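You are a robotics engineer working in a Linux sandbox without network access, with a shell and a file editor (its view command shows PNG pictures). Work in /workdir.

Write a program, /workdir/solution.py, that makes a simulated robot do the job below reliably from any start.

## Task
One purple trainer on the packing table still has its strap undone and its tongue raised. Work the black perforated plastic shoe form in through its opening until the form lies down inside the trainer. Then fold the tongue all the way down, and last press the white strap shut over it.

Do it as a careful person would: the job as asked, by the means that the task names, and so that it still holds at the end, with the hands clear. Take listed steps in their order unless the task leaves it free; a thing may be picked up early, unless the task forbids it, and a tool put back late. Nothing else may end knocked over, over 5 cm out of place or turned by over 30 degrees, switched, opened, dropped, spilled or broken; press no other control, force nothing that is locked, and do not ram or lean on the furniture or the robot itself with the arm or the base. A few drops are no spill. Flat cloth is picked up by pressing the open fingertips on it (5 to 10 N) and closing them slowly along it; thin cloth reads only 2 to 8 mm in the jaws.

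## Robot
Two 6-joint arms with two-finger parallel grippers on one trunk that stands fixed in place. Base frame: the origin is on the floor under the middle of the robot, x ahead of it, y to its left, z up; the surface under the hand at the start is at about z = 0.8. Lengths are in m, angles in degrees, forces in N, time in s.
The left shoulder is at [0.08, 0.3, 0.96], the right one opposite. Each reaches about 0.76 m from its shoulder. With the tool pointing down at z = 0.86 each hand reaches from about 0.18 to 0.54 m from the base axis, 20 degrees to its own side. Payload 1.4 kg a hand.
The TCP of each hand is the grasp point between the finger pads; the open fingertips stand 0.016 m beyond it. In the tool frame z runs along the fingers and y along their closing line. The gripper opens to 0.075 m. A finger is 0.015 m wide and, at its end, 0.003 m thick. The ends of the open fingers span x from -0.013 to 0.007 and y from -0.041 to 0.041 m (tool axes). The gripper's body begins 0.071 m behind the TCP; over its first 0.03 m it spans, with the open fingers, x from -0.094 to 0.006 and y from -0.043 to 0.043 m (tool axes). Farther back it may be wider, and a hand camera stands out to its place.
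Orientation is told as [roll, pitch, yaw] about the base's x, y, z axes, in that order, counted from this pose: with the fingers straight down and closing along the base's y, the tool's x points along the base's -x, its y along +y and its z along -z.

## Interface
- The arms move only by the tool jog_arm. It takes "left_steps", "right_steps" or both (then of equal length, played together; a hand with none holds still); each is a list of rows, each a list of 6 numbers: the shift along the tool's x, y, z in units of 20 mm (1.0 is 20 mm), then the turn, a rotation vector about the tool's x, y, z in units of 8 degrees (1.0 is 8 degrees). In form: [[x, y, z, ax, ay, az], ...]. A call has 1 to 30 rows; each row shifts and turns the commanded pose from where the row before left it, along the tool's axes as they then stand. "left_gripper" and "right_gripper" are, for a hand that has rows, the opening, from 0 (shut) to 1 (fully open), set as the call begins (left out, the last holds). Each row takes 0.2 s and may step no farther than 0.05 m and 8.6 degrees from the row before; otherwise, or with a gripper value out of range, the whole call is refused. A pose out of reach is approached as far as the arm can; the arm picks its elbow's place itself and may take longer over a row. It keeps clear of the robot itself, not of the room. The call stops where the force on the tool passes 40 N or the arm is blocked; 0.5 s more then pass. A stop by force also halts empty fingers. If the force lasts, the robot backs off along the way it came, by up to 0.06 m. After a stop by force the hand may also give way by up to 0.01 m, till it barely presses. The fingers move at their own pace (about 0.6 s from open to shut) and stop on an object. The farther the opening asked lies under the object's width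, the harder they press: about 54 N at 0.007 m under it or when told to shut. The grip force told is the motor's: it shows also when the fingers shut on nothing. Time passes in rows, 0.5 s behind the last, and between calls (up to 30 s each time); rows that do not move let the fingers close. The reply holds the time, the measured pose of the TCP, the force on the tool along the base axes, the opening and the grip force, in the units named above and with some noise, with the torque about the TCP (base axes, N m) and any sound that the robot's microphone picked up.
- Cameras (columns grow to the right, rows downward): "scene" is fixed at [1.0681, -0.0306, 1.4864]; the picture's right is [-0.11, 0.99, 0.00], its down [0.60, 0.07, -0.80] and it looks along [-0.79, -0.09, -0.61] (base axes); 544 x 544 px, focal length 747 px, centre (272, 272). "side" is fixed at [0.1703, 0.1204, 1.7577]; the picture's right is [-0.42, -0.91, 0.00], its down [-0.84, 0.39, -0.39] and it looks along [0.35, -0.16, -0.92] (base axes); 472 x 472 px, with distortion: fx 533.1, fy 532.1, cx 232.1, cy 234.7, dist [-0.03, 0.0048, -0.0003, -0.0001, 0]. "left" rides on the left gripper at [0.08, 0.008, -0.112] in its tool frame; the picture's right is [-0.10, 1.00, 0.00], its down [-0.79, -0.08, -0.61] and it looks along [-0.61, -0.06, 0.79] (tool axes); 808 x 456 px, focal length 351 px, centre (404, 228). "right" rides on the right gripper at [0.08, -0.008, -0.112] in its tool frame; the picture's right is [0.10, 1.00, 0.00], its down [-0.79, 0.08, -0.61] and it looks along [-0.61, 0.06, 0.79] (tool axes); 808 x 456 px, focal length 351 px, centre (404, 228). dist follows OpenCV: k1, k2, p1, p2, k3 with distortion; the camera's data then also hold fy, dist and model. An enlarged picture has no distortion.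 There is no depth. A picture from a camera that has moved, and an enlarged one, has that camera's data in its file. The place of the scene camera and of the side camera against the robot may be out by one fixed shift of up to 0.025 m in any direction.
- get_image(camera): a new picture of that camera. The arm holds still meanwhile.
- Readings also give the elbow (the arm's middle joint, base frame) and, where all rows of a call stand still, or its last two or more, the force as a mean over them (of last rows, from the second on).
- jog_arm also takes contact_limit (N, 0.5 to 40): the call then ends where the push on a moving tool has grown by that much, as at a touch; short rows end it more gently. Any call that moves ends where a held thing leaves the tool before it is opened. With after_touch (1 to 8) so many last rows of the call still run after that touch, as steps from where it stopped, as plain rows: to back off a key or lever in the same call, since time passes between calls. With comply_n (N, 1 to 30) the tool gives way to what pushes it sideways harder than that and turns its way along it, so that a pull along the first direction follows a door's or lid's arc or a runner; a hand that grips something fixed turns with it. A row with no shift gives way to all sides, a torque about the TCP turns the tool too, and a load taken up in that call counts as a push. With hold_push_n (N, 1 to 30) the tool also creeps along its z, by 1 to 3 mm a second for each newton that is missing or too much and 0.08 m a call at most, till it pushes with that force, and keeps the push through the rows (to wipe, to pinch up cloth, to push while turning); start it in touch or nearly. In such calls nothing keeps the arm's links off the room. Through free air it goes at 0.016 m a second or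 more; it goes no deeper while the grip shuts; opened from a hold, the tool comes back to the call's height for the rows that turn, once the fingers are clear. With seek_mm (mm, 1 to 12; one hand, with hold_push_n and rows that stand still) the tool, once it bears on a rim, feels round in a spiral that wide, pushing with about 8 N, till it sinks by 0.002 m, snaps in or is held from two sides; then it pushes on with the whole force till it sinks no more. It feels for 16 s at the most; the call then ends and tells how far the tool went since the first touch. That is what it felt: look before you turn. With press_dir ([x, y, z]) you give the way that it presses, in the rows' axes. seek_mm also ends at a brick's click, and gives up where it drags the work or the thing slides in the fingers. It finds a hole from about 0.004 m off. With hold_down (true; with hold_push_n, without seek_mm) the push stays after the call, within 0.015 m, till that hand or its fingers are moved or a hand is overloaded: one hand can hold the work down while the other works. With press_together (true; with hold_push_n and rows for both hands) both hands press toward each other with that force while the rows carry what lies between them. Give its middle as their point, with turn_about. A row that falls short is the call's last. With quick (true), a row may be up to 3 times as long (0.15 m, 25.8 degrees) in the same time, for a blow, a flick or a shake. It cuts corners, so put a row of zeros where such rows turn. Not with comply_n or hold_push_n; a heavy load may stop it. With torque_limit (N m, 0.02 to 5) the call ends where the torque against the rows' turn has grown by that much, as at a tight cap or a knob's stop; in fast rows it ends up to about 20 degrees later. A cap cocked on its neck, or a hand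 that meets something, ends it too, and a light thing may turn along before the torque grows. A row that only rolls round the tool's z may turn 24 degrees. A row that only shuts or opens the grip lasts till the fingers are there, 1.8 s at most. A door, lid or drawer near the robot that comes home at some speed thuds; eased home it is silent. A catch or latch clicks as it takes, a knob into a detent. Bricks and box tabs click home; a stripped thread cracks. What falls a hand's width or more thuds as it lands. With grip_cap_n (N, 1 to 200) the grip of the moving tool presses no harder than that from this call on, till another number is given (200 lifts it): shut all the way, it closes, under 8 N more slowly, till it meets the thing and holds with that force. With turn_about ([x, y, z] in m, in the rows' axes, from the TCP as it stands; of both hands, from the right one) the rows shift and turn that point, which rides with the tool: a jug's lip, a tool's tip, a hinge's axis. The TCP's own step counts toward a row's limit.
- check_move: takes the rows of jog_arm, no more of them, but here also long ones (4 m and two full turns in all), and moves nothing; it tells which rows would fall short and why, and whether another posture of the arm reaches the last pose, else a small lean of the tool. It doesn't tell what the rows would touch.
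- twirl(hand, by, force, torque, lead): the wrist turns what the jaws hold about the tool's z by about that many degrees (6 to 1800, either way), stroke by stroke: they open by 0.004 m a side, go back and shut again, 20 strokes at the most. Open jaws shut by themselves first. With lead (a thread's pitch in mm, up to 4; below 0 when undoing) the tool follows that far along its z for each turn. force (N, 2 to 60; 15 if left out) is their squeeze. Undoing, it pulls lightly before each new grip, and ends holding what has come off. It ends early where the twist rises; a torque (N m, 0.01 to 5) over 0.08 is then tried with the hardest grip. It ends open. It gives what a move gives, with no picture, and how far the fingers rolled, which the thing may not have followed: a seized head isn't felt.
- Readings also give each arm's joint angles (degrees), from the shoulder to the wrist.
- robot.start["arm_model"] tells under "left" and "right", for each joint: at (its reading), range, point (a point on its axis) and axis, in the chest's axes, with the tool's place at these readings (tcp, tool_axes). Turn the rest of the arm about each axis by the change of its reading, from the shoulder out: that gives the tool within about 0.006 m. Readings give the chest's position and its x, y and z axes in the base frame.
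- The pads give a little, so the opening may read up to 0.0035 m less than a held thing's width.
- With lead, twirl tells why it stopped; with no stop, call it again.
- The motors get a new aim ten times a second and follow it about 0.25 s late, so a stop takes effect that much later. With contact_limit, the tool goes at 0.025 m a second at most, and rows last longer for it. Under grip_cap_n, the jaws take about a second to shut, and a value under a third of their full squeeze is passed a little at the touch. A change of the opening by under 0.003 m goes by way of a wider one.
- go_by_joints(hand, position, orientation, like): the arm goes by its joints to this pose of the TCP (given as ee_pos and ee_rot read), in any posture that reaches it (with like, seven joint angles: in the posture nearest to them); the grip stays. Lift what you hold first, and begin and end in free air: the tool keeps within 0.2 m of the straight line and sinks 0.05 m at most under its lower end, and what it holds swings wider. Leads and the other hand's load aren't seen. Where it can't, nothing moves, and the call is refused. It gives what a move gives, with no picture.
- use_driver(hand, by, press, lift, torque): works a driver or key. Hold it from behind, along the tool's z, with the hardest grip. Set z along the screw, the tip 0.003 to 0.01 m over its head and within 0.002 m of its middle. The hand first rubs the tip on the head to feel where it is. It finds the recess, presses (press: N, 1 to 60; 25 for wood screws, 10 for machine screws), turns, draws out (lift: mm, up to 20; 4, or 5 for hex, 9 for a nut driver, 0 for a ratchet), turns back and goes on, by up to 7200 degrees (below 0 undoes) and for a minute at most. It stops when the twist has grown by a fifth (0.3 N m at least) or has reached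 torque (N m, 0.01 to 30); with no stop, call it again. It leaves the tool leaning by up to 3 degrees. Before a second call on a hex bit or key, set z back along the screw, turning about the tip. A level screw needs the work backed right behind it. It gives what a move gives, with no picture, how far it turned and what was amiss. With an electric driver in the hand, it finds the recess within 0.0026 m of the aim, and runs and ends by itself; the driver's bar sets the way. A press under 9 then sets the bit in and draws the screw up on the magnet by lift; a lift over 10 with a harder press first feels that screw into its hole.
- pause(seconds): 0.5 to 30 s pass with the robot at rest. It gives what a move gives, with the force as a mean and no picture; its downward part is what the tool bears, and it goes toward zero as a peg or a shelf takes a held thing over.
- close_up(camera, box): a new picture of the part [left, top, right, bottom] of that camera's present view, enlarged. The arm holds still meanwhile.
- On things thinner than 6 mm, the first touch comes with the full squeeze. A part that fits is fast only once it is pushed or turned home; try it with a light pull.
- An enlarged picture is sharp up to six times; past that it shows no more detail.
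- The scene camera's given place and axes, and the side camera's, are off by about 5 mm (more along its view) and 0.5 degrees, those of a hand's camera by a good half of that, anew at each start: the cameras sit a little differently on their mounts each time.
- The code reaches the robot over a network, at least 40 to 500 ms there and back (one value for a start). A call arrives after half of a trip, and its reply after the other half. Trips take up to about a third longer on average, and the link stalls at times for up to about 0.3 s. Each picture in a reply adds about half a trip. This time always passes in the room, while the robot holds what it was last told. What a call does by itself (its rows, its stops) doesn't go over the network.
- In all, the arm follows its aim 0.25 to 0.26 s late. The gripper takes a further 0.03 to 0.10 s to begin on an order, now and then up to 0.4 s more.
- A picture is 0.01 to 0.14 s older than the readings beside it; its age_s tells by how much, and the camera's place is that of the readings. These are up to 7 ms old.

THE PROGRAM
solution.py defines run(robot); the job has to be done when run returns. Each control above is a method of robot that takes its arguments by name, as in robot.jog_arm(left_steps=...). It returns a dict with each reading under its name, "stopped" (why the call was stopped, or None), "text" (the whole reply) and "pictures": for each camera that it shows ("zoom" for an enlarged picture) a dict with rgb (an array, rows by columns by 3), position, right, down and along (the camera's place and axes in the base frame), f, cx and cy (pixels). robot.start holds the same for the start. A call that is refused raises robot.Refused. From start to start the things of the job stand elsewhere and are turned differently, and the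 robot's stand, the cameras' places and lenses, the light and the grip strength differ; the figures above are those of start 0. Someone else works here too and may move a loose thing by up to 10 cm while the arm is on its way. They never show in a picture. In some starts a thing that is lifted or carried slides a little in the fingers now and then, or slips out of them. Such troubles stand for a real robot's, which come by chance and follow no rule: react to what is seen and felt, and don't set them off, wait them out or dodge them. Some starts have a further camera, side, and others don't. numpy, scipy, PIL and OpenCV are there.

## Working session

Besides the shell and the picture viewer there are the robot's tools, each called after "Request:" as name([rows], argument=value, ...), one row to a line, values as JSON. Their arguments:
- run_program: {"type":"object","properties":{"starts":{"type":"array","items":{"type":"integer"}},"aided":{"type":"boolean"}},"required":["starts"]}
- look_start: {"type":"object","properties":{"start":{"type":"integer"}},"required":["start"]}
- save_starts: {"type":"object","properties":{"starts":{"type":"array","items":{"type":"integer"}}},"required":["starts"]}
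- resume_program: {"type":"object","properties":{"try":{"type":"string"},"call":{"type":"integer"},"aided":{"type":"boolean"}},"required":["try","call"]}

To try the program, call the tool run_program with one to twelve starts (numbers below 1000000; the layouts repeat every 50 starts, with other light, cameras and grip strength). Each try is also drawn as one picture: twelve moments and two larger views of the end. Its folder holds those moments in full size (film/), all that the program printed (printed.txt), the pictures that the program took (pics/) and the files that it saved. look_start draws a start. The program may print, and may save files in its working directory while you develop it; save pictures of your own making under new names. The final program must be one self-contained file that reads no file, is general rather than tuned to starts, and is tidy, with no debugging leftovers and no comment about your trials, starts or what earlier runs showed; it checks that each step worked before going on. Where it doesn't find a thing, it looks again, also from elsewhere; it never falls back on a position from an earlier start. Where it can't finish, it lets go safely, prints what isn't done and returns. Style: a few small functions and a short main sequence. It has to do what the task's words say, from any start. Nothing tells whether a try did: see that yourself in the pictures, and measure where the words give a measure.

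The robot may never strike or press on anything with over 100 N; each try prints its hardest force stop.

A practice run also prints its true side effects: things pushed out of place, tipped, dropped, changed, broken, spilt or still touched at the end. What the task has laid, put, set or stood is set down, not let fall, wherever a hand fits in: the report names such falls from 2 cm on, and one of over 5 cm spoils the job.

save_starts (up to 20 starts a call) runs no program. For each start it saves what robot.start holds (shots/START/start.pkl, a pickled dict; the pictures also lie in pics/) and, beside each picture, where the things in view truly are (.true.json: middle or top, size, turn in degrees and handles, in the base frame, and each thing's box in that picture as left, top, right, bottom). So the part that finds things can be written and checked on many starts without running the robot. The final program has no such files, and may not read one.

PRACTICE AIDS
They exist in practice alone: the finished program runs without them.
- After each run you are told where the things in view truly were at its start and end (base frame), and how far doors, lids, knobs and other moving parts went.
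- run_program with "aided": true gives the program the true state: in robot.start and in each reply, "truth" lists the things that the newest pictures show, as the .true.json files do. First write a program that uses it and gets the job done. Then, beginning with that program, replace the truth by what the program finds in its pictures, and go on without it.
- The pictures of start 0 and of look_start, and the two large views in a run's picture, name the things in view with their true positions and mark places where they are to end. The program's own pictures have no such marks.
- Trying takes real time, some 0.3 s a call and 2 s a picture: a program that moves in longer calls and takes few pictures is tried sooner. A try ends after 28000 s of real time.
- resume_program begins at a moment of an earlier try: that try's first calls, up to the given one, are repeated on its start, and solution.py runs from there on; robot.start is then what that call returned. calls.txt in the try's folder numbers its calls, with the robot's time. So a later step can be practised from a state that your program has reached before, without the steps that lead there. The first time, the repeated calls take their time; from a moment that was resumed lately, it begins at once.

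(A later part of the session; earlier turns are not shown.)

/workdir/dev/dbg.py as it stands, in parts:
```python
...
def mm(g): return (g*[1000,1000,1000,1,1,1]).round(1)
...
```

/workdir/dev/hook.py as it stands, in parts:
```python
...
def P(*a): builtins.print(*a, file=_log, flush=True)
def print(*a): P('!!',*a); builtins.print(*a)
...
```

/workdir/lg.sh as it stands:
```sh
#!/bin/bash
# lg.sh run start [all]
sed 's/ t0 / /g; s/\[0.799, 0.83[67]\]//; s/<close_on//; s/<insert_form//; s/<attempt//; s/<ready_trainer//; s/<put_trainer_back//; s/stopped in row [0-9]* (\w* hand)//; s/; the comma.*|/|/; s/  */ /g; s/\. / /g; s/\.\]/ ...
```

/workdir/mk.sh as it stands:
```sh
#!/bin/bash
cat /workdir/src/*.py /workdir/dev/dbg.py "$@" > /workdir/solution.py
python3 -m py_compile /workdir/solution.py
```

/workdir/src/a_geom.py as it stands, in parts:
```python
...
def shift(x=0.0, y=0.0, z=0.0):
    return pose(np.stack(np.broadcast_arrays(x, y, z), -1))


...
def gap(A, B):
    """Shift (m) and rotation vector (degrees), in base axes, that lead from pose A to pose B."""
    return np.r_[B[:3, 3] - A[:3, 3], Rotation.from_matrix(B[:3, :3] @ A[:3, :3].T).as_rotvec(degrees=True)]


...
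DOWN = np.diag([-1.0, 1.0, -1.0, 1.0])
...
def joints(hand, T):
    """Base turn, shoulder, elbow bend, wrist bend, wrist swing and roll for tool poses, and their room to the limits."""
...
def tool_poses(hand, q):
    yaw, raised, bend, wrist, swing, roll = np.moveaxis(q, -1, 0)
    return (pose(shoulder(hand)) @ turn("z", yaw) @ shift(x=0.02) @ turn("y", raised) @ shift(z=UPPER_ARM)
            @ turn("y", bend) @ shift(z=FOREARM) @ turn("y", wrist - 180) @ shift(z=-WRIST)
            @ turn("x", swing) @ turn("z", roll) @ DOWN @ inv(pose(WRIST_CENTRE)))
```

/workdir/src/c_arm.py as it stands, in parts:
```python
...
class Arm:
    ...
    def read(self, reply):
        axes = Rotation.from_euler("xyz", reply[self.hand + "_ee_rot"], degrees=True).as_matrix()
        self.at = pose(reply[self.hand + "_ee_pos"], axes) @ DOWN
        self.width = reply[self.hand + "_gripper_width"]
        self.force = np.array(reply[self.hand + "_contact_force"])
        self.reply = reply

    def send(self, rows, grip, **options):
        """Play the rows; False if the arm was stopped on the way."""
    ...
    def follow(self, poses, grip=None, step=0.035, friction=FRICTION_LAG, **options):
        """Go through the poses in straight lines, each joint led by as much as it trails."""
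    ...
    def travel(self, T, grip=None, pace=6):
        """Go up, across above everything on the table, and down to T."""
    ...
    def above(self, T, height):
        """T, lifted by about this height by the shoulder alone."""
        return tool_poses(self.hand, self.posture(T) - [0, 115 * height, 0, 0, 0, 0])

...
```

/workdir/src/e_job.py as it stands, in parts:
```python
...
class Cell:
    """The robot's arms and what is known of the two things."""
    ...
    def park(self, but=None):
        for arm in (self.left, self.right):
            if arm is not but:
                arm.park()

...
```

```bash
cd /workdir && ./lg.sh 044 57 | cut -c1-330 | head -70
```

```text
6s l _send3<travel [-1.9 -2.2 3.1] w75 F2 | shoe [.452 -.105] 12 form [187 144 18] y-178 
 q [-40.1 -18.7 0 108.5 64.9 89.6 -0.1] model [40.1 -18.7 94.8 78.6 -0.3 -0.1] sent [40.2 -18.8 95.3 78.3 -0.3 0.2] 23.4 lag [0.5 -0.1 2.2 0.1 -0.1 -0.4]
 T left joints allow a turn about the tool's z of: [130.0 -130.0]
 q [-39.7 -18.3 0 108.6 64.3 90 0.5] model [-39.7 -18.3 94.8 78.1 -0 -0.5] sent [-40.2 -18.8 95.3 78.3 0.3 -0.2] 23.4 lag [3.2 -0.6 1.2 -0.3 -0.1 0.2]
 T right joints allow a turn about the tool's z of: [120.0 -130.0]
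 see trainer .96 [-10.1 4.3 0 -0.1 -0 -0 ]
 see form .90 [-10.3 3.9 -0.3 0 0 0 ]
 q [21.9 64.1 0 28.6 61.5 77.8 -53.2] model [-22 64.2 14.6 75.4 -12.2 -53.2] sent [-21.9 64.4 13.3 75.7 -12.4 -53.5] 3.5 lag [-2.7 1 -6 0.4 0.9 0.3]
 T left joints allow a turn about the tool's z of: [60.0 0.0]
 see form .85 [21.2 -23.3 17.6 -3.2 -1.5 1.3]
29s l _send3<drag [0 0 0] w75 F-0 : the force on the tool passed its limit a | 
 q [21.5 65.5 0 29.1 62.5 77.1 -53.3] model [-21.6 65.8 14.9 76.5 -12.9 -53.4] sent [-21.6 65.8 14.9 76.5 -12.9 -53.4] 4.3 lag [0 0 0 0 0 0]
 T left joints allow a turn about the tool's z of: [60.0 -10.0] / stops so far: 1 the hardest at 40 N / : the force on the tool passed its limit at 40 N (the readings are from after the stop); the commanded pose is now the measured one
31s l _send3<reach [0 0 0] w75 F-0 : the force on the tool passed its limit a | 
 q [16.5 67.8 0 32 49.7 54.5 -49.7] model [-16.5 67.8 18.2 63.4 -35.5 -49.7] sent [-16.5 67.8 18.2 63.4 -35.5 -49.7] 6.5 lag [0 0 0 0 0 0]
 T left joints allow a turn about the tool's z of: [60.0 -10.0] / stops so far: 2 the hardest at 40 N / : the force on the tool passed its limit at 40 N (the readings are from after the stop); the commanded pose is now the measured one
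 see form .28 [-3.2 8.2 17.3 -3.2 -1.4 -2 ]
34s l _send3 [0 0 0] w75 F-6 : the force on the tool passed its limit a | 
 q [16.4 71.3 0 31 51.9 54 -50 ] model [-16.4 71.3 17.3 65.6 -36 -50 ] sent [-16.4 71.3 17.3 65.6 -36 -50 ] 5.9 lag [0 0 0 0 0 0]
 T left joints allow a turn about the tool's z of: [60.0 -10.0] / stops so far: 3 the hardest at 40 N / : the force on the tool passed its limit at 40 N (the readings are from after the stop); the commanded pose is now the measured one
 q [16.4 70.4 0 29.6 48.2 54.3 -49.7] model [-16.4 70.5 15.5 62.2 -35.7 -49.8] sent [-16.6 74.7 11.7 65.9 -35.3 -49.4] 2.7 lag [9.6 -1.5 27.1 -1.4 -4.1 -0.2]
 T left joints allow a turn about the tool's z of: [60.0 0.0] / stops so far: 3 the hardest at 40 N
39s l _send3<grip [6.6 -2.3 18 ] w40 F-0 | shoe [.452 -.105] 12 form [196 144 18] y-174 
 q [16.5 71.1 0 29.1 48.7 54.6 -49.4] model [-16.5 71.1 15.2 62.6 -35.4 -49.4] sent [-16.6 74.7 11.7 65.9 -35.3 -49.4] 2.7 lag [7.8 -1.5 21.5 -1 -3.3 0 ]
 T left joints allow a turn about the tool's z of: [60.0 0.0] / stops so far: 3 the hardest at 40 N
 q [16.5 70.9 0 29.3 48.5 54.6 -49.4] model [-16.5 71.1 15.3 62.3 -35.3 -49.3] sent [-16.6 74.7 11.7 65.9 -35.3 -49.4] 2.7 lag [8.7 -1.1 22.1 -1 -3.4 0.2]
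 T left joints allow a turn about the tool's z of: [60.0 0.0] / stops so far: 3 the hardest at 40 N
 q [16.5 71.5 0 30.1 49.3 54.6 -49.4] model [-16.5 71.2 16.8 62.7 -35.3 -49.3] sent [-16.6 74.7 11.7 65.9 -35.3 -49.4] 2.7 lag [2.1 0.9 11.1 -0.4 -1.5 0.2]
 T left joints allow a turn about the tool's z of: [60.0 0.0] / stops so far: 3 the hardest at 40 N
 q [16.5 71.4 0 30.1 49.3 54.7 -49.4] model [-16.5 71.1 16.9 62.6 -35.3 -49.3] sent [-16.6 74.7 11.7 65.9 -35.3 -49.4] 2.7 lag [2 0.9 11.1 -0.4 -1.5 0.2]
 T left joints allow a turn about the tool's z of: [60.0 0.0] / stops so far: 3 the hardest at 40 N
 q [16.4 61.3 0 34.5 45.6 55 -49.4] model [-16.5 61.3 20.6 59.4 -35 -49.3] sent [-16.5 64.6 16.6 62.9 -35.3 -49.3] 5.4 lag [3.7 0.2 15.5 -0.6 -2.7 0.2]
 T left joints allow a turn about the tool's z of: [60.0 -10.0] / stops so far: 3 the hardest at 40 N
!! the fingers have missed the form
 q [25 57.1 0 35.1 47.2 85.7 -50.2] model [-25.1 57.2 21.2 61.1 -4.3 -50.2] sent [-25.1 61.8 16.2 65.5 -4.7 -50.2] 5.2 lag [4.1 -0.4 25.2 -1.3 -3.7 0.3]
 T left joints allow a turn about the tool's z of: [60.0 -10.0] / stops so far: 3 the hardest at 40 N
 see form 1.00 [20 -29.3 19.6 -0.4 -0.7 1.3]
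 q [19.4 54.5 0 47.4 33 65.6 -47.3] model [-19.5 54.5 33.8 46.7 -24.3 -47.2] sent [-19.3 56.7 32.8 49.4 -25 -46.9] 20.9 lag [7.6 -2.1 23.6 -0.7 -4.1 0.1]
 T left joints allow a turn about the tool's z of: [70.0 -170.0] / stops so far: 3 the hardest at 40 N
 q [19.6 56.2 0 47.3 33.2 65.6 -47.2] model [-19.6 56.2 33.7 47 -24.4 -47.2] sent [-19.6 59.6 32.1 50 -25 -47 ] 20.1 lag [9.4 -0.8 32.6 -1.1 -4.9 0.3]
 T left joints allow a turn about the tool's z of: [70.0 -50.0] / stops so far: 3 the hardest at 40 N
 q [19.5 57.1 0 46.3 34.2 65.6 -47.2] model [-19.5 57.3 32.1 48.2 -24.5 -47.2] sent [-19.5 60.2 31.8 50.2 -25.3 -46.9] 19.7 lag [10.1 -1 32.7 -0.8 -4.7 0.3]
 T left joints allow a turn about the tool's z of: [70.0 -50.0] / stops so far: 3 the hardest at 40 N
 see form .87 [8.7 -14.3 18.3 -0.4 -0.7 -0.6]
59s l _send3 [10.2 -1.8 25.5] w75 F1 | shoe [.452 -.105] 12 form [197 144 18] y-174 
 q [18.1 57.2 0 56.8 28.6 63.6 -50.1] model [-18.1 57.2 43.1 42.5 -26.4 -50.2] sent [-17.9 60 43.1 44 -26.8 -50.3] 36 lag [11.1 -3.7 31.6 -1.1 -4.1 0.3]
 T left joints allow a turn about the tool's z of: [60.0 -170.0] / stops so far: 3 the hardest at 40 N
 q [18.2 56.8 0 55.8 32 63.6 -50 ] model [-18.2 56.9 42 45.8 -26.4 -50.1] sent [-18.3 58.6 39.4 48.9 -26.8 -50 ] 30.2 lag [4.7 1 7.1 -0.4 -2.4 0.3]
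 T left joints allow a turn about the tool's z of: [60.0 -170.0] / stops so far: 3 the hardest at 40 N
 q [18.2 56.6 0 54.9 32.1 63.7 -50.1] model [-18.2 56.6 41.2 45.8 -26.4 -50.1] sent [-18.3 58.6 39.4 48.9 -26.8 -50 ] 30.2 lag [8.6 0.2 14.8 -0.6 -3.4 0.3]
 T left joints allow a turn about the tool's z of: [60.0 -170.0] / stops so far: 3 the hardest at 40 N
 q [18.2 56.7 0 54.9 32.1 63.7 -50.1] model [-18.2 56.6 41.2 45.8 -26.4 -50.1] sent [-18.3 58.6 39.4 48.9 -26.8 -50 ] 30.2 lag [8.5 0.2 14.7 -0.6 -3.4 0.3]
 T left joints allow a turn about the tool's z of: [60.0 -170.0] / stops so far: 3 the hardest at 40 N
67s l _send3<grip<drag [6.8 -2.6 11.9] w75 F-1 | shoe [.452 -.105] 12 form [196 144 18] y-174 
 q [18.2 56.6 0 54.9 32 63.7 -50.1] model [-18.3 56.5 41.3 45.7 -26.3 -50.1] sent [-18.3 58.6 39.4 48.9 -26.8 -50 ] 30.2 lag [8.3 -0.6 15 -0.6 -3.5 0.3]
 T left joints allow a turn about the tool's z of: [60.0 -170.0] / stops so far: 3 the hardest at 40 N
 q [18.2 56.6 0 54.9 32 63.7 -50.1] model [-18.3 56.5 41.4 45.6 -26.3 -50.1] sent [-18.3 58.6 39.4 48.9 -26.8 -50 ] 30.2 lag [8.2 -0.6 15.1 -0.6 -3.5 0.3]
 T left joints allow a turn about the tool's z of: [60.0 -170.0] / stops so far: 3 the hardest at 40 N
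 q [18.1 48.1 0 57.3 29.2 63.9 -50.2] model [-18.1 48.1 43.5 43 -26.1 -50.2] sent [-18.3 50 41 45.8 -26.3 -50.1] 32.7 lag [2.6 1.7 9.7 -0.5 -2.3 0.2]
 T left joints allow a turn about the tool's z of: [60.0 -170.0] / stops so far: 3 the hardest at 40 N
!! the fingers have missed the form
```

```bash
cd /workdir && ls runs/044_start57/film runs/044_start57/pics; grep -n "contact_force" -r runs/044_start57/*.txt | head -3
```

```text
runs/044_start57/film:
00_0s.png
01_6s.png
02_11s.png
03_22s.png
04_29s.png
05_34s.png
06_45s.png
07_52s.png
08_59s.png
09_65s.png
10_71s.png
11_71s.png

runs/044_start57/pics:
000_left.json
000_left.png
000_right.json
000_right.png
000_scene.json
000_scene.png
000_side.json
000_side.png
005_side.json
005_side.png
006_side.json
006_side.png
010_left.json
010_left.png
014_left.json
014_left.png
026_left.json
026_left.png
031_left.json
031_left.png
```

View /workdir/runs/044_start57/film.png

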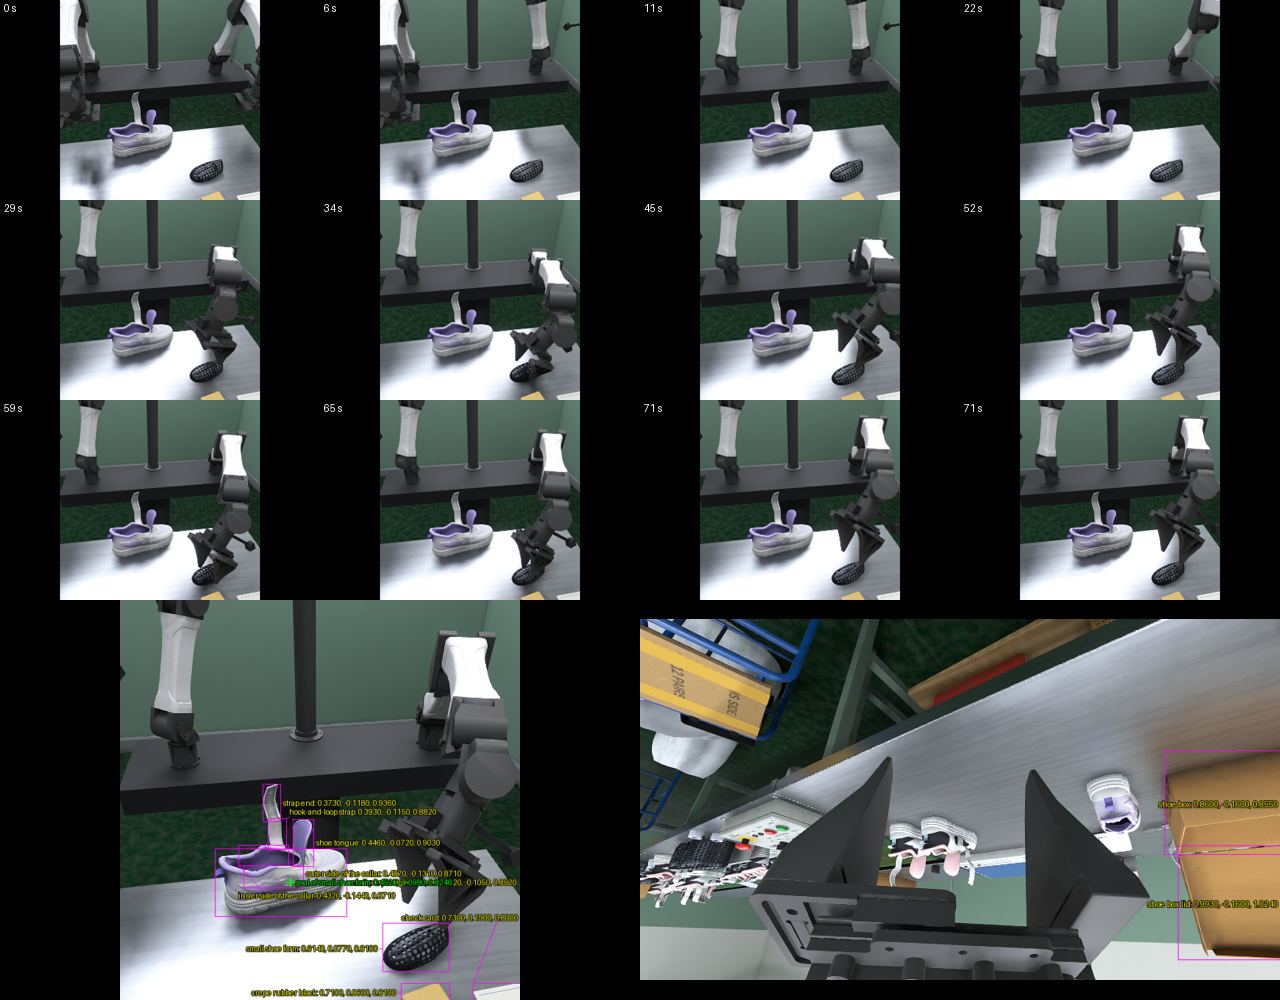

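```bash
cd /workdir && cat > dev/e22.py <<'EOF'
def pr(a,n):
    P(n,'%.0f'%a.reply['time_s'],'dq',(joints(a.hand,a.at)[0]-joints(a.hand,a.sent)[0]).round(1),'lag',mm(gap(a.sent,a.at))[:3],'F',a.force.round(),a.reply[a.hand+'_moment'],(a.reply['stopped'] or '')[:20])
def run(robot):
    cell=Cell(robot); a=cell.left
    cell.park()
    for bend in (80,60,45,35,45,60):
        q=np.array([-18,30,bend,45,-26,-50.])
        for _ in range(8):
            q[3]=180-35-q[1]-q[2]
            q[1]+=100*(tool_poses('left',q)[2,3]-.89)
        a.travel(tool_poses('left',q)) if bend==80 else a.follow([tool_poses('left',q)])
        P(q.round(),a.at[:3,3]); pr(a,'arr')
        for k in range(2): a.send(np.zeros((1,6)),None); pr(a,'still')
        a.read(robot.pause(seconds=2)); pr(a,'pause')
        T=a.aim
        a.follow([shift(z=-.03)@T],step=.005); pr(a,'down')
        a.follow([T],step=.005); pr(a,'up')
EOF
./mk.sh dev/e22.py
```

```text
(no output)
```

Request:
run_program(starts=[57], aided=true)

```text
start 57: the program ran to its end; ended at 84 s after 39 calls; force stops 0; side effects: none; picture: runs/045_start57/film.png
truly, at the start (base frame, m): small shoe form middle [0.605, 0.075, 0.818], turned -166.0 degrees; small purple right trainer middle [0.452, -0.105, 0.852], turned 12.0 degrees; shoe tongue middle [0.446, -0.072, 0.903], turned to 75.0 degrees (shut 0.0, open 75.0); hook-and-loop strap middle [0.393, -0.115, 0.882], turned to 88.0 degrees (shut 0.0, open 88.0); inner side of the collar middle [0.432, -0.144, 0.871], turned to -0.0 degrees (shut 0.0, open 28.0); strap end middle [0.373, -0.118, 0.936], turned to 70.4 degrees (shut 0.0, open 70.0); outer side of the collar middle [0.487, -0.131, 0.871], turned to -0.0 degrees (shut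 0.0, open 28.0); check card middle [0.73, 0.19, 0.8], turned -88.0 degrees; outer side of the collar middle [0.765, -0.379, 0.871], turned to -0.0 degrees (shut 0.0, open 28.0); inner side of the collar middle [0.77, -0.435, 0.871], turned to -0.0 degrees (shut 0.0, open 28.0); crepe rubber block middle [0.71, 0.06, 0.81], turned -78.0 degrees; strap end middle [0.802, -0.373, 0.869], turned to -0.0 degrees (shut 0.0, open 70.0); shoe tongue middle [0.797, -0.405, 0.879], turned to -0.0 degrees (shut 0.0, open 75.0); small purple left trainer middle [0.801, -0.405, 0.852], turned -86.0 degrees; hook-and-loop strap middle [0.805, -0.422, 0.883], turned to -0.0 degrees (shut 0.0, open 88.0); top drawer middle [0.662, 0.58, 0.661], slid to 0.0 (shut 0.0, open 0.415)
truly, at the end (base frame, m): small shoe form middle [0.605, 0.075, 0.818], turned -166.0 degrees; small purple right trainer middle [0.452, -0.105, 0.852], turned 12.0 degrees; shoe tongue middle [0.446, -0.072, 0.903], turned to 75.0 degrees (shut 0.0, open 75.0); hook-and-loop strap middle [0.393, -0.115, 0.882], turned to 88.0 degrees (shut 0.0, open 88.0); crepe rubber block middle [0.71, 0.06, 0.81], turned -78.0 degrees; check card middle [0.73, 0.19, 0.8], turned -88.0 degrees; outer side of the collar middle [0.487, -0.131, 0.871], turned to -0.0 degrees (shut 0.0, open 28.0); nail brush middle [0.83, 0.07, 0.816], turned -10.0 degrees; inner side of the collar middle [0.432, -0.144, 0.871], turned to -0.0 degrees (shut 0.0, open 28.0); strap end middle [0.373, -0.118, 0.936], turned to 70.4 degrees (shut 0.0, open 70.0); shoe box middle [0.86, -0.16, 0.855], turned -180.0 degrees
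truly, parts that move: shoe tongue turns from 0 (shut) to 75 (open) degrees: 75 at the start, 75 to 75 on the way, 75 at the end; hook-and-loop strap turns from 0 (shut) to 88 (open) degrees: 88 at the start, 88 to 88 on the way, 88 at the end; inner side of the collar turns from 0 (shut) to 28 (open) degrees: -0 at the start, -0 to -0 on the way, -0 at the end; strap end turns from 0 (shut) to 70 (open) degrees: 70.4 at the start, 70.4 to 70.4 on the way, 70.4 at the end; outer side of the collar turns from 0 (shut) to 28 (open) degrees: -0 at the start, -0 to -0 on the way, -0 at the end; outer side of the collar turns from 0 (shut) to 28 (open) degrees: -0 at the start, -0 to -0 on the way, -0 at the end; inner side of the collar turns from 0 (shut) to 28 (open) degrees: -0 at the start, -0 to -0 on the way, -0 at the end; strap end turns from 0 (shut) to 70 (open) degrees: -0 at the start, -0 to -0 on the way, -0 at the end
```

```bash
cd /workdir && ./lg.sh 045 57 | cut -c1-330 | head -70
```

```text
[-18 30 80 35 -26 -50] [.525 .102 .892]
arr 20 dq [0 -0.8 0.7 -0.4 0.1 0.4] lag [-1.5 0.6 3 ] F [-2 1 -0] [.03 .06 .01] 
still 21 dq [0 -0.8 0.7 -0.3 0 0.4] lag [-1.6 0.6 2.8] F [-3 0 0] [.02 .02 -.04] 
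still 22 dq [0 -0.8 0.7 -0.3 0 0.4] lag [-1.6 0.5 2.8] F [-3 1 -0] [.02 0.0 .01] 
pause 25 dq [0 -0.7 0.6 -0.3 0 0.4] lag [-1.5 0.5 2.8] F [-4 2 1] [0.0 .01 -.03] 
down 27 dq [-0.1 -0.6 -0.5 0.6 -0.3 0.2] lag [0.6 -2.1 7.2] F [2 -1 2] [.01 .09 .03] 
up 29 dq [0.1 0.9 0.6 -0.1 -0.2 -0.2] lag [-3.4 1.2 -10.5] F [0 -1 -2] [-.01 -.03 -.01] 
[-18 42 60 43 -26 -50] [.578 .089 .891]
arr 31 dq [-0 -1 1.1 -0.9 0.1 -0 ] lag [-0.3 -0.1 4.3] F [-11 2 -1] [-.07 -.15 -0.1] 
still 32 dq [-0 -0.9 0.9 -0.7 0.1 -0.1] lag [-0.4 0.2 4.3] F [-7 1 -1] [-.06 -.11 -.06] 
still 33 dq [-0 -0.9 0.9 -0.7 0.1 -0.1] lag [-0.4 0.2 4.4] F [-6 1 0] [-.08 -.13 -.06] 
pause 36 dq [-0 -0.9 0.8 -0.6 0.1 -0.1] lag [-0.2 0.2 4.4] F [-6 1 -1] [-.04 -0.1 -.04] 
down 38 dq [0.1 -0.8 -0.2 0.5 0.5 -0.1] lag [1.5 1.5 7.7] F [1 -0 2] [.05 .11 -.01] 
up 40 dq [-0.1 0.9 0.7 -0.4 0.3 -0 ] lag [-2.6 1.3 -12.5] F [1 -1 -2] [.01 -.04 -.02] 
[-18 51 45 49 -26 -50] [.606 .078 .893]
arr 41 dq [0.2 -1.6 2.1 -1.5 0.1 -0.1] lag [-0.2 2.5 5.6] F [-12 4 -2] [0.0 -0.1 0.0] 
still 42 dq [0.2 -1.6 2 -1.4 0.1 -0.1] lag [-0.3 2.5 5.7] F [-11 3 -2] [0.0 -.12 .03] 
still 44 dq [0.2 -1.6 2 -1.4 0.1 -0.1] lag [-0.3 2.5 5.7] F [-10 3 -2] [.03 -.13 .03] 
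pause 46 dq [0.2 -1.6 2 -1.5 0.2 -0.1] lag [-0.1 2.3 5.8] F [-11 3 -1] [.02 -0.1 .03] 
down 49 dq [0 -0.8 -0.7 0.7 -0.1 0.1] lag [1.9 -0.9 11 ] F [0 0 1] [-.01 .08 .01] 
up 51 dq [0 0.8 0.4 -0.3 0.1 0 ] lag [-1.3 1 -10.1] F [8 -2 -1] [-.02 -.02 -.02] 
[-18 56 35 54 -26 -50] [.622 .075 .892]
arr 52 dq [0.1 -1.6 2.1 -1.5 0.1 -0 ] lag [-0.1 1.2 5.5] F [-13 4 -1] [-.04 -.11 -.03] 
still 53 dq [0.1 -1.6 2.3 -1.6 0.1 0 ] lag [-0.4 1.3 5.1] F [-12 3 -2] [.01 -.05 -.05] 
still 54 dq [0.1 -1.5 2.1 -1.4 -0 -0.1] lag [-0.3 1.3 5.2] F [-12 2 -2] [-.05 -0.1 0.0] 
pause 57 dq [0.1 -1.6 2.3 -1.6 0.1 -0 ] lag [-0.2 1.3 5.3] F [-11 3 -2] [.01 -.08 0.0] 
down 60 dq [0.1 -1.1 0.3 -0.2 0 0.1] lag [1.9 0.9 9.7] F [4 -0 1] [.05 .05 -.02] 
up 62 dq [-0 -0.2 1 -0.7 0.1 0.3] lag [-1.3 0.5 -3.2] F [-10 3 -2] [-.03 -.11 -.04] 
[-18 51 45 49 -26 -50] [.608 .078 .891]
arr 63 dq [0.2 0.8 -0.7 0.5 0.1 0.1] lag [1 2.3 -5.2] F [14 -4 0] [0.1 .09 .02] 
still 64 dq [0.1 0.7 -0.3 0.2 0.1 0.2] lag [0.6 1.6 -4.9] F [7 -1 1] [.04 .03 .01] 
still 65 dq [0.1 0.7 -0.4 0.3 0.2 0.2] lag [0.5 1.6 -4.9] F [8 -2 0] [.01 .04 -.02] 
pause 68 dq [0.1 0.7 -0.3 0.2 0.2 0.2] lag [0.4 1.6 -5 ] F [7 -2 0] [.02 .02 0.0] 
down 71 dq [0 -1.1 0.4 0 0.1 0.2] lag [0.4 0.7 8.6] F [-0 1 1] [-.01 .08 .02] 
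up 73 dq [0.1 0.8 0.6 -0.5 -0 0.1] lag [-1.3 1.4 -10.8] F [-1 1 -2] [-.04 -.07 -.03] 
[-18 42 60 43 -26 -50] [.579 .086 .892]
arr 74 dq [-0.2 1 -1 0.4 0.2 0.1] lag [1.3 -1.9 -3.8] F [1 -1 0] [-.03 -.05 -.04] 
still 75 dq [-0.1 0.9 -1 0.4 0.1 0.1] lag [1.4 -1.4 -3.8] F [4 -1 0] [-.02 -.02 .02] 
still 76 dq [-0.1 0.9 -1 0.4 0.1 0.1] lag [1.4 -1.4 -3.8] F [4 -1 -0] [-.03 -.02 .02] 
pause 79 dq [-0.1 0.9 -0.9 0.3 0.2 0.2] lag [1.3 -1.4 -3.8] F [5 -1 -0] [-.02 .04 -.01] 
down 82 dq [-0 -0.5 -0.2 0.6 0.1 0.1] lag [0.1 0.2 5.4] F [3 -0 2] [.03 .09 -.02] 
up 84 dq [0.1 0.9 0.1 -0 -0.1 -0.2] lag [-1.3 0.8 -9.5] F [6 -2 -2] [.03 .03 -.01] 
```

```bash
cd /workdir && cat > dev/e22.py <<'EOF'
def pr(a,n):
    t=[l for l in a.reply['text'].splitlines() if not l.startswith(('left','right','time','chest','truth','stops'))]
    P(n,'%.0f'%a.reply['time_s'],'dq',(joints(a.hand,a.at)[0]-joints(a.hand,a.sent)[0]).round(1),'lag',mm(gap(a.sent,a.at)),'F',a.force.round(),' '.join(t)[:150])
def run(robot):
    cell=Cell(robot); a=cell.left
    a.posture=lambda T: joints('left',T)[0]
    cell.park()
    def T(bend):
        q=np.array([-18,30,bend,45,-26,-50.])
        for _ in range(8):
            q[3]=180-25-q[1]-q[2]
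            q[1]+=100*(tool_poses('left',q)[2,3]-.89)
        return tool_poses('left',q)
    a.travel(T(70))
    for bend in (35,30,26,22,18,14,10,5):
        a.follow([T(bend)]); pr(a,'out %d'%bend)
        a.follow([a.above(a.aim,-.03)],step=.006); pr(a,'  down')
        a.follow([T(60)]); pr(a,'  back')
    G=T(60)
    a.read(robot.go_by_joints(hand='left',position=G[:3,3].tolist(),orientation=Rotation.from_matrix((G@DOWN)[:3,:3]).as_euler('xyz',degrees=True).tolist(),like=a.reply['left_joint angles']))
    a.sent=G; pr(a,'gbj')
    a.follow([T(40)]); pr(a,'out'); a.follow([T(60)]); pr(a,'back')
EOF
./mk.sh dev/e22.py
```

```text
(no output)
```

Request:
run_program(starts=[57], aided=true)

```text
start 57: the program ran to its end; ended at 65 s after 31 calls; force stops 0; side effects: none; picture: runs/046_start57/film.png
truly, at the start (base frame, m): small shoe form middle [0.605, 0.075, 0.818], turned -166.0 degrees; small purple right trainer middle [0.452, -0.105, 0.852], turned 12.0 degrees; shoe tongue middle [0.446, -0.072, 0.903], turned to 75.0 degrees (shut 0.0, open 75.0); hook-and-loop strap middle [0.393, -0.115, 0.882], turned to 88.0 degrees (shut 0.0, open 88.0); inner side of the collar middle [0.432, -0.144, 0.871], turned to -0.0 degrees (shut 0.0, open 28.0); strap end middle [0.373, -0.118, 0.936], turned to 70.4 degrees (shut 0.0, open 70.0); outer side of the collar middle [0.487, -0.131, 0.871], turned to -0.0 degrees (shut 0.0, open 28.0); check card middle [0.73, 0.19, 0.8], turned -88.0 degrees; outer side of the collar middle [0.765, -0.379, 0.871], turned to -0.0 degrees (shut 0.0, open 28.0); inner side of the collar middle [0.77, -0.435, 0.871], turned to -0.0 degrees (shut 0.0, open 28.0); crepe rubber block middle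 [0.71, 0.06, 0.81], turned -78.0 degrees; strap end middle [0.802, -0.373, 0.869], turned to -0.0 degrees (shut 0.0, open 70.0); shoe tongue middle [0.797, -0.405, 0.879], turned to -0.0 degrees (shut 0.0, open 75.0); small purple left trainer middle [0.801, -0.405, 0.852], turned -86.0 degrees; hook-and-loop strap middle [0.805, -0.422, 0.883], turned to -0.0 degrees (shut 0.0, open 88.0); top drawer middle [0.662, 0.58, 0.661], slid to 0.0 (shut 0.0, open 0.415)
truly, at the end (base frame, m): small shoe form middle [0.59, 0.068, 0.818], turned -162.0 degrees; small purple right trainer middle [0.452, -0.105, 0.852], turned 12.0 degrees; shoe tongue middle [0.446, -0.072, 0.903], turned to 75.0 degrees (shut 0.0, open 75.0); hook-and-loop strap middle [0.393, -0.115, 0.882], turned to 88.0 degrees (shut 0.0, open 88.0); crepe rubber block middle [0.71, 0.06, 0.81], turned -78.0 degrees; check card middle [0.73, 0.19, 0.8], turned -88.0 degrees; outer side of the collar middle [0.487, -0.131, 0.871], turned to -0.0 degrees (shut 0.0, open 28.0); inner side of the collar middle [0.432, -0.144, 0.871], turned to -0.0 degrees (shut 0.0, open 28.0); strap end middle [0.373, -0.118, 0.936], turned to 70.4 degrees (shut 0.0, open 70.0); nail brush middle [0.83, 0.07, 0.816], turned -10.0 degrees; shoe box middle [0.86, -0.16, 0.855], turned -180.0 degrees
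truly, parts that move: shoe tongue turns from 0 (shut) to 75 (open) degrees: 75 at the start, 75 to 75 on the way, 75 at the end; hook-and-loop strap turns from 0 (shut) to 88 (open) degrees: 88 at the start, 88 to 88 on the way, 88 at the end; inner side of the collar turns from 0 (shut) to 28 (open) degrees: -0 at the start, -0 to -0 on the way, -0 at the end; strap end turns from 0 (shut) to 70 (open) degrees: 70.4 at the start, 70.4 to 70.4 on the way, 70.4 at the end; outer side of the collar turns from 0 (shut) to 28 (open) degrees: -0 at the start, -0 to -0 on the way, -0 at the end; outer side of the collar turns from 0 (shut) to 28 (open) degrees: -0 at the start, -0 to -0 on the way, -0 at the end; inner side of the collar turns from 0 (shut) to 28 (open) degrees: -0 at the start, -0 to -0 on the way, -0 at the end; strap end turns from 0 (shut) to 70 (open) degrees: -0 at the start, -0 to -0 on the way, -0 at the end
```

```bash
cd /workdir && ./lg.sh 046 57 | cut -c1-330 | head -70
```

```text
out 35 21 dq [-0.1 -1.6 2.9 -1.9 -0 -0.2] lag [-2.1 -0.5 0.8 -0.2 -0.6 -0.3] F [-15 3 -2] 
 down 23 dq [0.1 -1.1 1.3 -0.6 0.3 -0.1] lag [-0.2 2.2 4.1 0.2 -0.5 0.2] F [-8 2 -2] 
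 back 25 dq [0.1 0.3 -1.1 1 0.2 -0.1] lag [1.3 0.9 1.9 0.3 0.1 0.1] F [9 -4 1] 
out 30 26 dq [0.1 -2 2.5 -1.9 0.2 -0.1] lag [1.3 1.2 7.6 -0.3 -1.5 0.1] F [-14 4 -3] 
 down 28 dq [-0.1 -0.8 0.7 -0.6 0.1 -0 ] lag [0.7 -0.8 4 -0.1 -0.7 -0.1] F [4 0 1] 
 back 30 dq [0.1 1 -1.4 1.3 0.1 0.1] lag [0.7 0.8 -2.7 0.4 0.9 0.2] F [9 -3 2] 
out 26 31 dq [-0.1 -1.8 2.2 -2.1 0.2 0.2] lag [2.1 -0.7 7.5 -0.3 -1.5 0.2] F [-14 3 -3] 
 down 33 dq [0 -1.8 2 -1.3 0.1 0.1] lag [0.5 0.2 7.2 -0.3 -1 0.1] F [-11 4 1] 
 back 35 dq [0 0.8 -1 1.2 0.2 0.1] lag [-0.9 1 -2.9 0.4 1 0.2] F [9 -4 2] 
out 22 36 dq [0.1 -0.8 0.1 -0.6 0.3 -0.2] lag [3.6 0.4 7.8 -0.1 -1.4 -0 ] F [-15 5 -2] 
 down 38 dq [0 -1.4 1.1 -0.5 0 -0.2] lag [0.6 0.3 7.7 -0.2 -0.8 -0.1] F [-2 0 0] 
 back 40 dq [-0 1.1 -1.5 1.5 0.2 0.1] lag [0.2 0.3 -2.8 0.4 1 0.1] F [11 -1 2] 
out 18 41 dq [-0.1 -1.3 0 -0.7 0.2 -0.2] lag [4.1 -1.2 13.4 -0.4 -2 -0.1] F [-3 0 0] 
 down 44 dq [0.1 -1.9 2.5 -1.4 0 -0.1] lag [0.4 1.4 5.7 -0.2 -0.8 0.1] F [-14 4 -1] 
 back 45 dq [0.1 0.8 -0.2 0.1 0.2 0 ] lag [-0.1 1.4 -5.8 0.4 0.6 0.2] F [10 -3 1] 
out 14 47 dq [0.2 -1 2 -1.6 0.1 0 ] lag [2.3 1.6 1.2 -0.1 -0.7 0.3] F [-12 4 -3] 
 down 49 dq [0 -1.6 2.5 -1.4 -0.2 0 ] lag [-0.5 -0.3 3.6 -0.4 -0.4 -0 ] F [-12 3 -1] 
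 back 50 dq [0 1.3 -1 1.6 0.2 0.3] lag [-3.1 1.5 -7.9 0.7 2 0.3] F [10 -2 1] 
out 10 52 dq [-0 -2.1 3.7 -2.2 0.2 0.1] lag [0.3 0.4 2.8 -0 -0.6 0.1] F [-12 3 -2] 
 down 54 dq [0.2 -2.5 7.1 -2.1 0 -0.2] lag [-10.6 5.2 -11.6 0.8 2.3 0 ] F [-23 7 -6] 
 back 56 dq [0.1 2.4 0.2 3.2 0.2 -0.1] lag [-15.4 6.7 -25.2 2 5.4 0.1] F [10 -3 0] 
out 5 58 dq [0.1 -3.3 9.3 -3.1 0.1 -0.3] lag [-10.3 4.3 -15 1 2.5 -0.1] F [-10 3 -2] 
 down 59 dq [0.1 -5.8 14.4 -5.5 -0.1 0 ] lag [-15.2 5.6 -14.5 0.8 2.9 0.1] F [-12 3 0] 
 back 61 dq [0.1 2.5 -0.3 3.4 0.1 -0 ] lag [-14.6 6.1 -24 1.8 5.4 0.1] F [10 -3 1] 
gbj 62 dq [0.1 0.8 -1.5 0.5 -0 -0.3] lag [4.7 -0.3 1.1 -0 -0.4 -0.1] F [6 -2 2] 
out 63 dq [0.2 -0.8 1.1 -0.8 -0.1 -0.4] lag [0.3 1.4 2 -0.1 -0.6 -0.2] F [-13 4 -2] 
back 65 dq [0 0.6 -1 0.3 0 -0.2] lag [2.6 -0.6 -0.3 0.1 -0.1 -0.1] F [10 -2 1] 
```

```bash
cd /workdir && ./lg.sh 043 62 | sed -n 8,36p | cut -c1-200; python3 - <<'EOF'
import json,glob
for s in range(20):
    f=glob.glob(f'/workdir/shots/{s}/pics/*scene.true.json')[0]
    t=json.load(open(f)); t=t if isinstance(t,list) else t.get('things',t)
    g=lambda n:[(x['centre'][:2],x['yaw']) for x in t if n in x['name']]
    print(s,g('form'),g('right trainer'))
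EOF
```

```text
 see form .96 [0.7 16.1 -0.3 0 0 -1 ]
 see form 1.00 [-8.6 1.6 -6.7 0.2 0.1 1.6]
67s l drag<bring [2.8 1.7 3.1] w75 F-0 | shoe [.508 -.319] -171 form [-100 -436 18] y51 
 see form .02 [1.1 82.2 -6.7 0.2 0.1 -7.6]
78s l grip<drag [1.1 -0.8 1.5] w39 F0 | 
81s l grip<drag<bring [1.5 -0.4 1.7] w75 F0 | 
!! insert_form: the fingers have missed the form
 see form .49 [5.6 8.6 19.3 157.1 -85.5 -19.4]
!! insert_form: the form is not where it was
 see form .93 [-7.1 12.2 26.4 157.2 -85.4 -17.3]
 see form 1.00 [-9.9 4.1 -8.1 -0.1 -0 2.4]
 see form .58 [-3.4 4 -10.7 -0.1 0.1 1.2]
122s l grip<drag [1 0.1 1.5] w51 F1 | shoe [.508 -.319] -171 form [-99 -432 18] y54 
126s l drag<bring [0 0 0] w40 F0 : the held thing left the tool| shoe [.508 -.319] -171 form [-71 -260 18] y30 
129s l grip<drag<bring [0 0.8 0.1] w75 F-1 | 
 see form 1.00 [-4.9 7.1 -9.5 1.4 0.7 2.1]
 see form 1.00 [-2.2 9.4 -10.1 1.5 0.7 2 ]
152s l grip<drag [0 0.5 8.2] w47 F2 | shoe [.508 -.319] -171 form [-74 -254 18] y38 t1 [.799 .838]
155s l drag<bring [0 0 0] w39 F-0 : the held thing left the tool| shoe [.508 -.319] -171 form [-45 -224 18] y40 
158s l grip<drag<bring [-1.3 1.1 -2.8] w75 F0 | 
182s r grip<survey<survey [1.9 3.2 1.3] w75 F2 | 
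 see trainer .85 [3.5 -9.8 9.5 -0.6 -0.8 -1.5]
colour purple
 see form 1.00 [-4.6 4.5 13 -0.1 -0.3 -1.8]
 see form .92 [-3.7 1.6 14.6 -0.1 -0.3 -1.8]
200s r pick_form<fetch_form [1.6 -1.2 2.5] w18 F1 | shoe [.508 -.319] -171 form [-55 -213 18] y41 
203s r grip<pinch<pick_form [1.8 -0.3 2.3] w0 F4 | shoe [.508 -.319] -171 form [-56 -216 20] y39 t4 [.799 .84]
206s r grip<pinch<pick_form [1.9 -0.2 2.3] w0 F0 | shoe [.508 -.319] -171 form [-56 -216 20] y39 t4 [.799 .841]
209s r carry_form<fetch_form [-0.6 -1.8 2.1] w0 F-3 | shoe [.508 -.319] -171 form [-42 -219 153] y33 t12 [.922 .983]
0 [([0.459, 0.069], 46.0)] [([0.567, -0.144], 160.0)]
1 [([0.45, 0.177], 94.0)] [([0.51, -0.066], -111.0)]
2 [([0.509, 0.006], 39.0)] [([0.563, -0.23], -50.0)]
3 [([0.403, 0.075], 164.0)] [([0.524, -0.285], -6.0)]
4 [([0.606, 0.163], 63.0)] [([0.644, -0.12], 89.0)]
5 [([0.6, 0.164], -109.0)] [([0.643, -0.197], 16.0)]
6 [([0.583, 0.02], -81.0)] [([0.593, -0.196], -48.0)]
7 [([0.605, 0.075], -166.0)] [([0.452, -0.105], 12.0)]
8 [([0.555, -0.015], 7.0)] [([0.511, -0.279], 10.0)]
9 [([0.548, 0.139], -46.0)] [([0.482, -0.105], -137.0)]
10 [([0.514, 0.036], 97.0)] [([0.543, -0.149], -11.0)]
11 [([0.529, 0.102], 89.0)] [([0.565, -0.19], -90.0)]
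12 [([0.563, 0.195], -129.0)] [([0.611, -0.186], 145.0)]
13 [([0.565, -0.005], 127.0)] [([0.557, -0.276], 90.0)]
14 [([0.605, 0.258], -6.0)] [([0.516, -0.039], 118.0)]
15 [([0.563, 0.056], 133.0)] [([0.587, -0.138], -62.0)]
16 [([0.476, 0.079], 116.0)] [([0.502, -0.205], 57.0)]
17 [([0.477, 0.036], -75.0)] [([0.586, -0.142], 119.0)]
18 [([0.505, 0.146], 133.0)] [([0.539, -0.231], 69.0)]
19 [([0.549, 0.218], 103.0)] [([0.555, -0.058], 127.0)]
```

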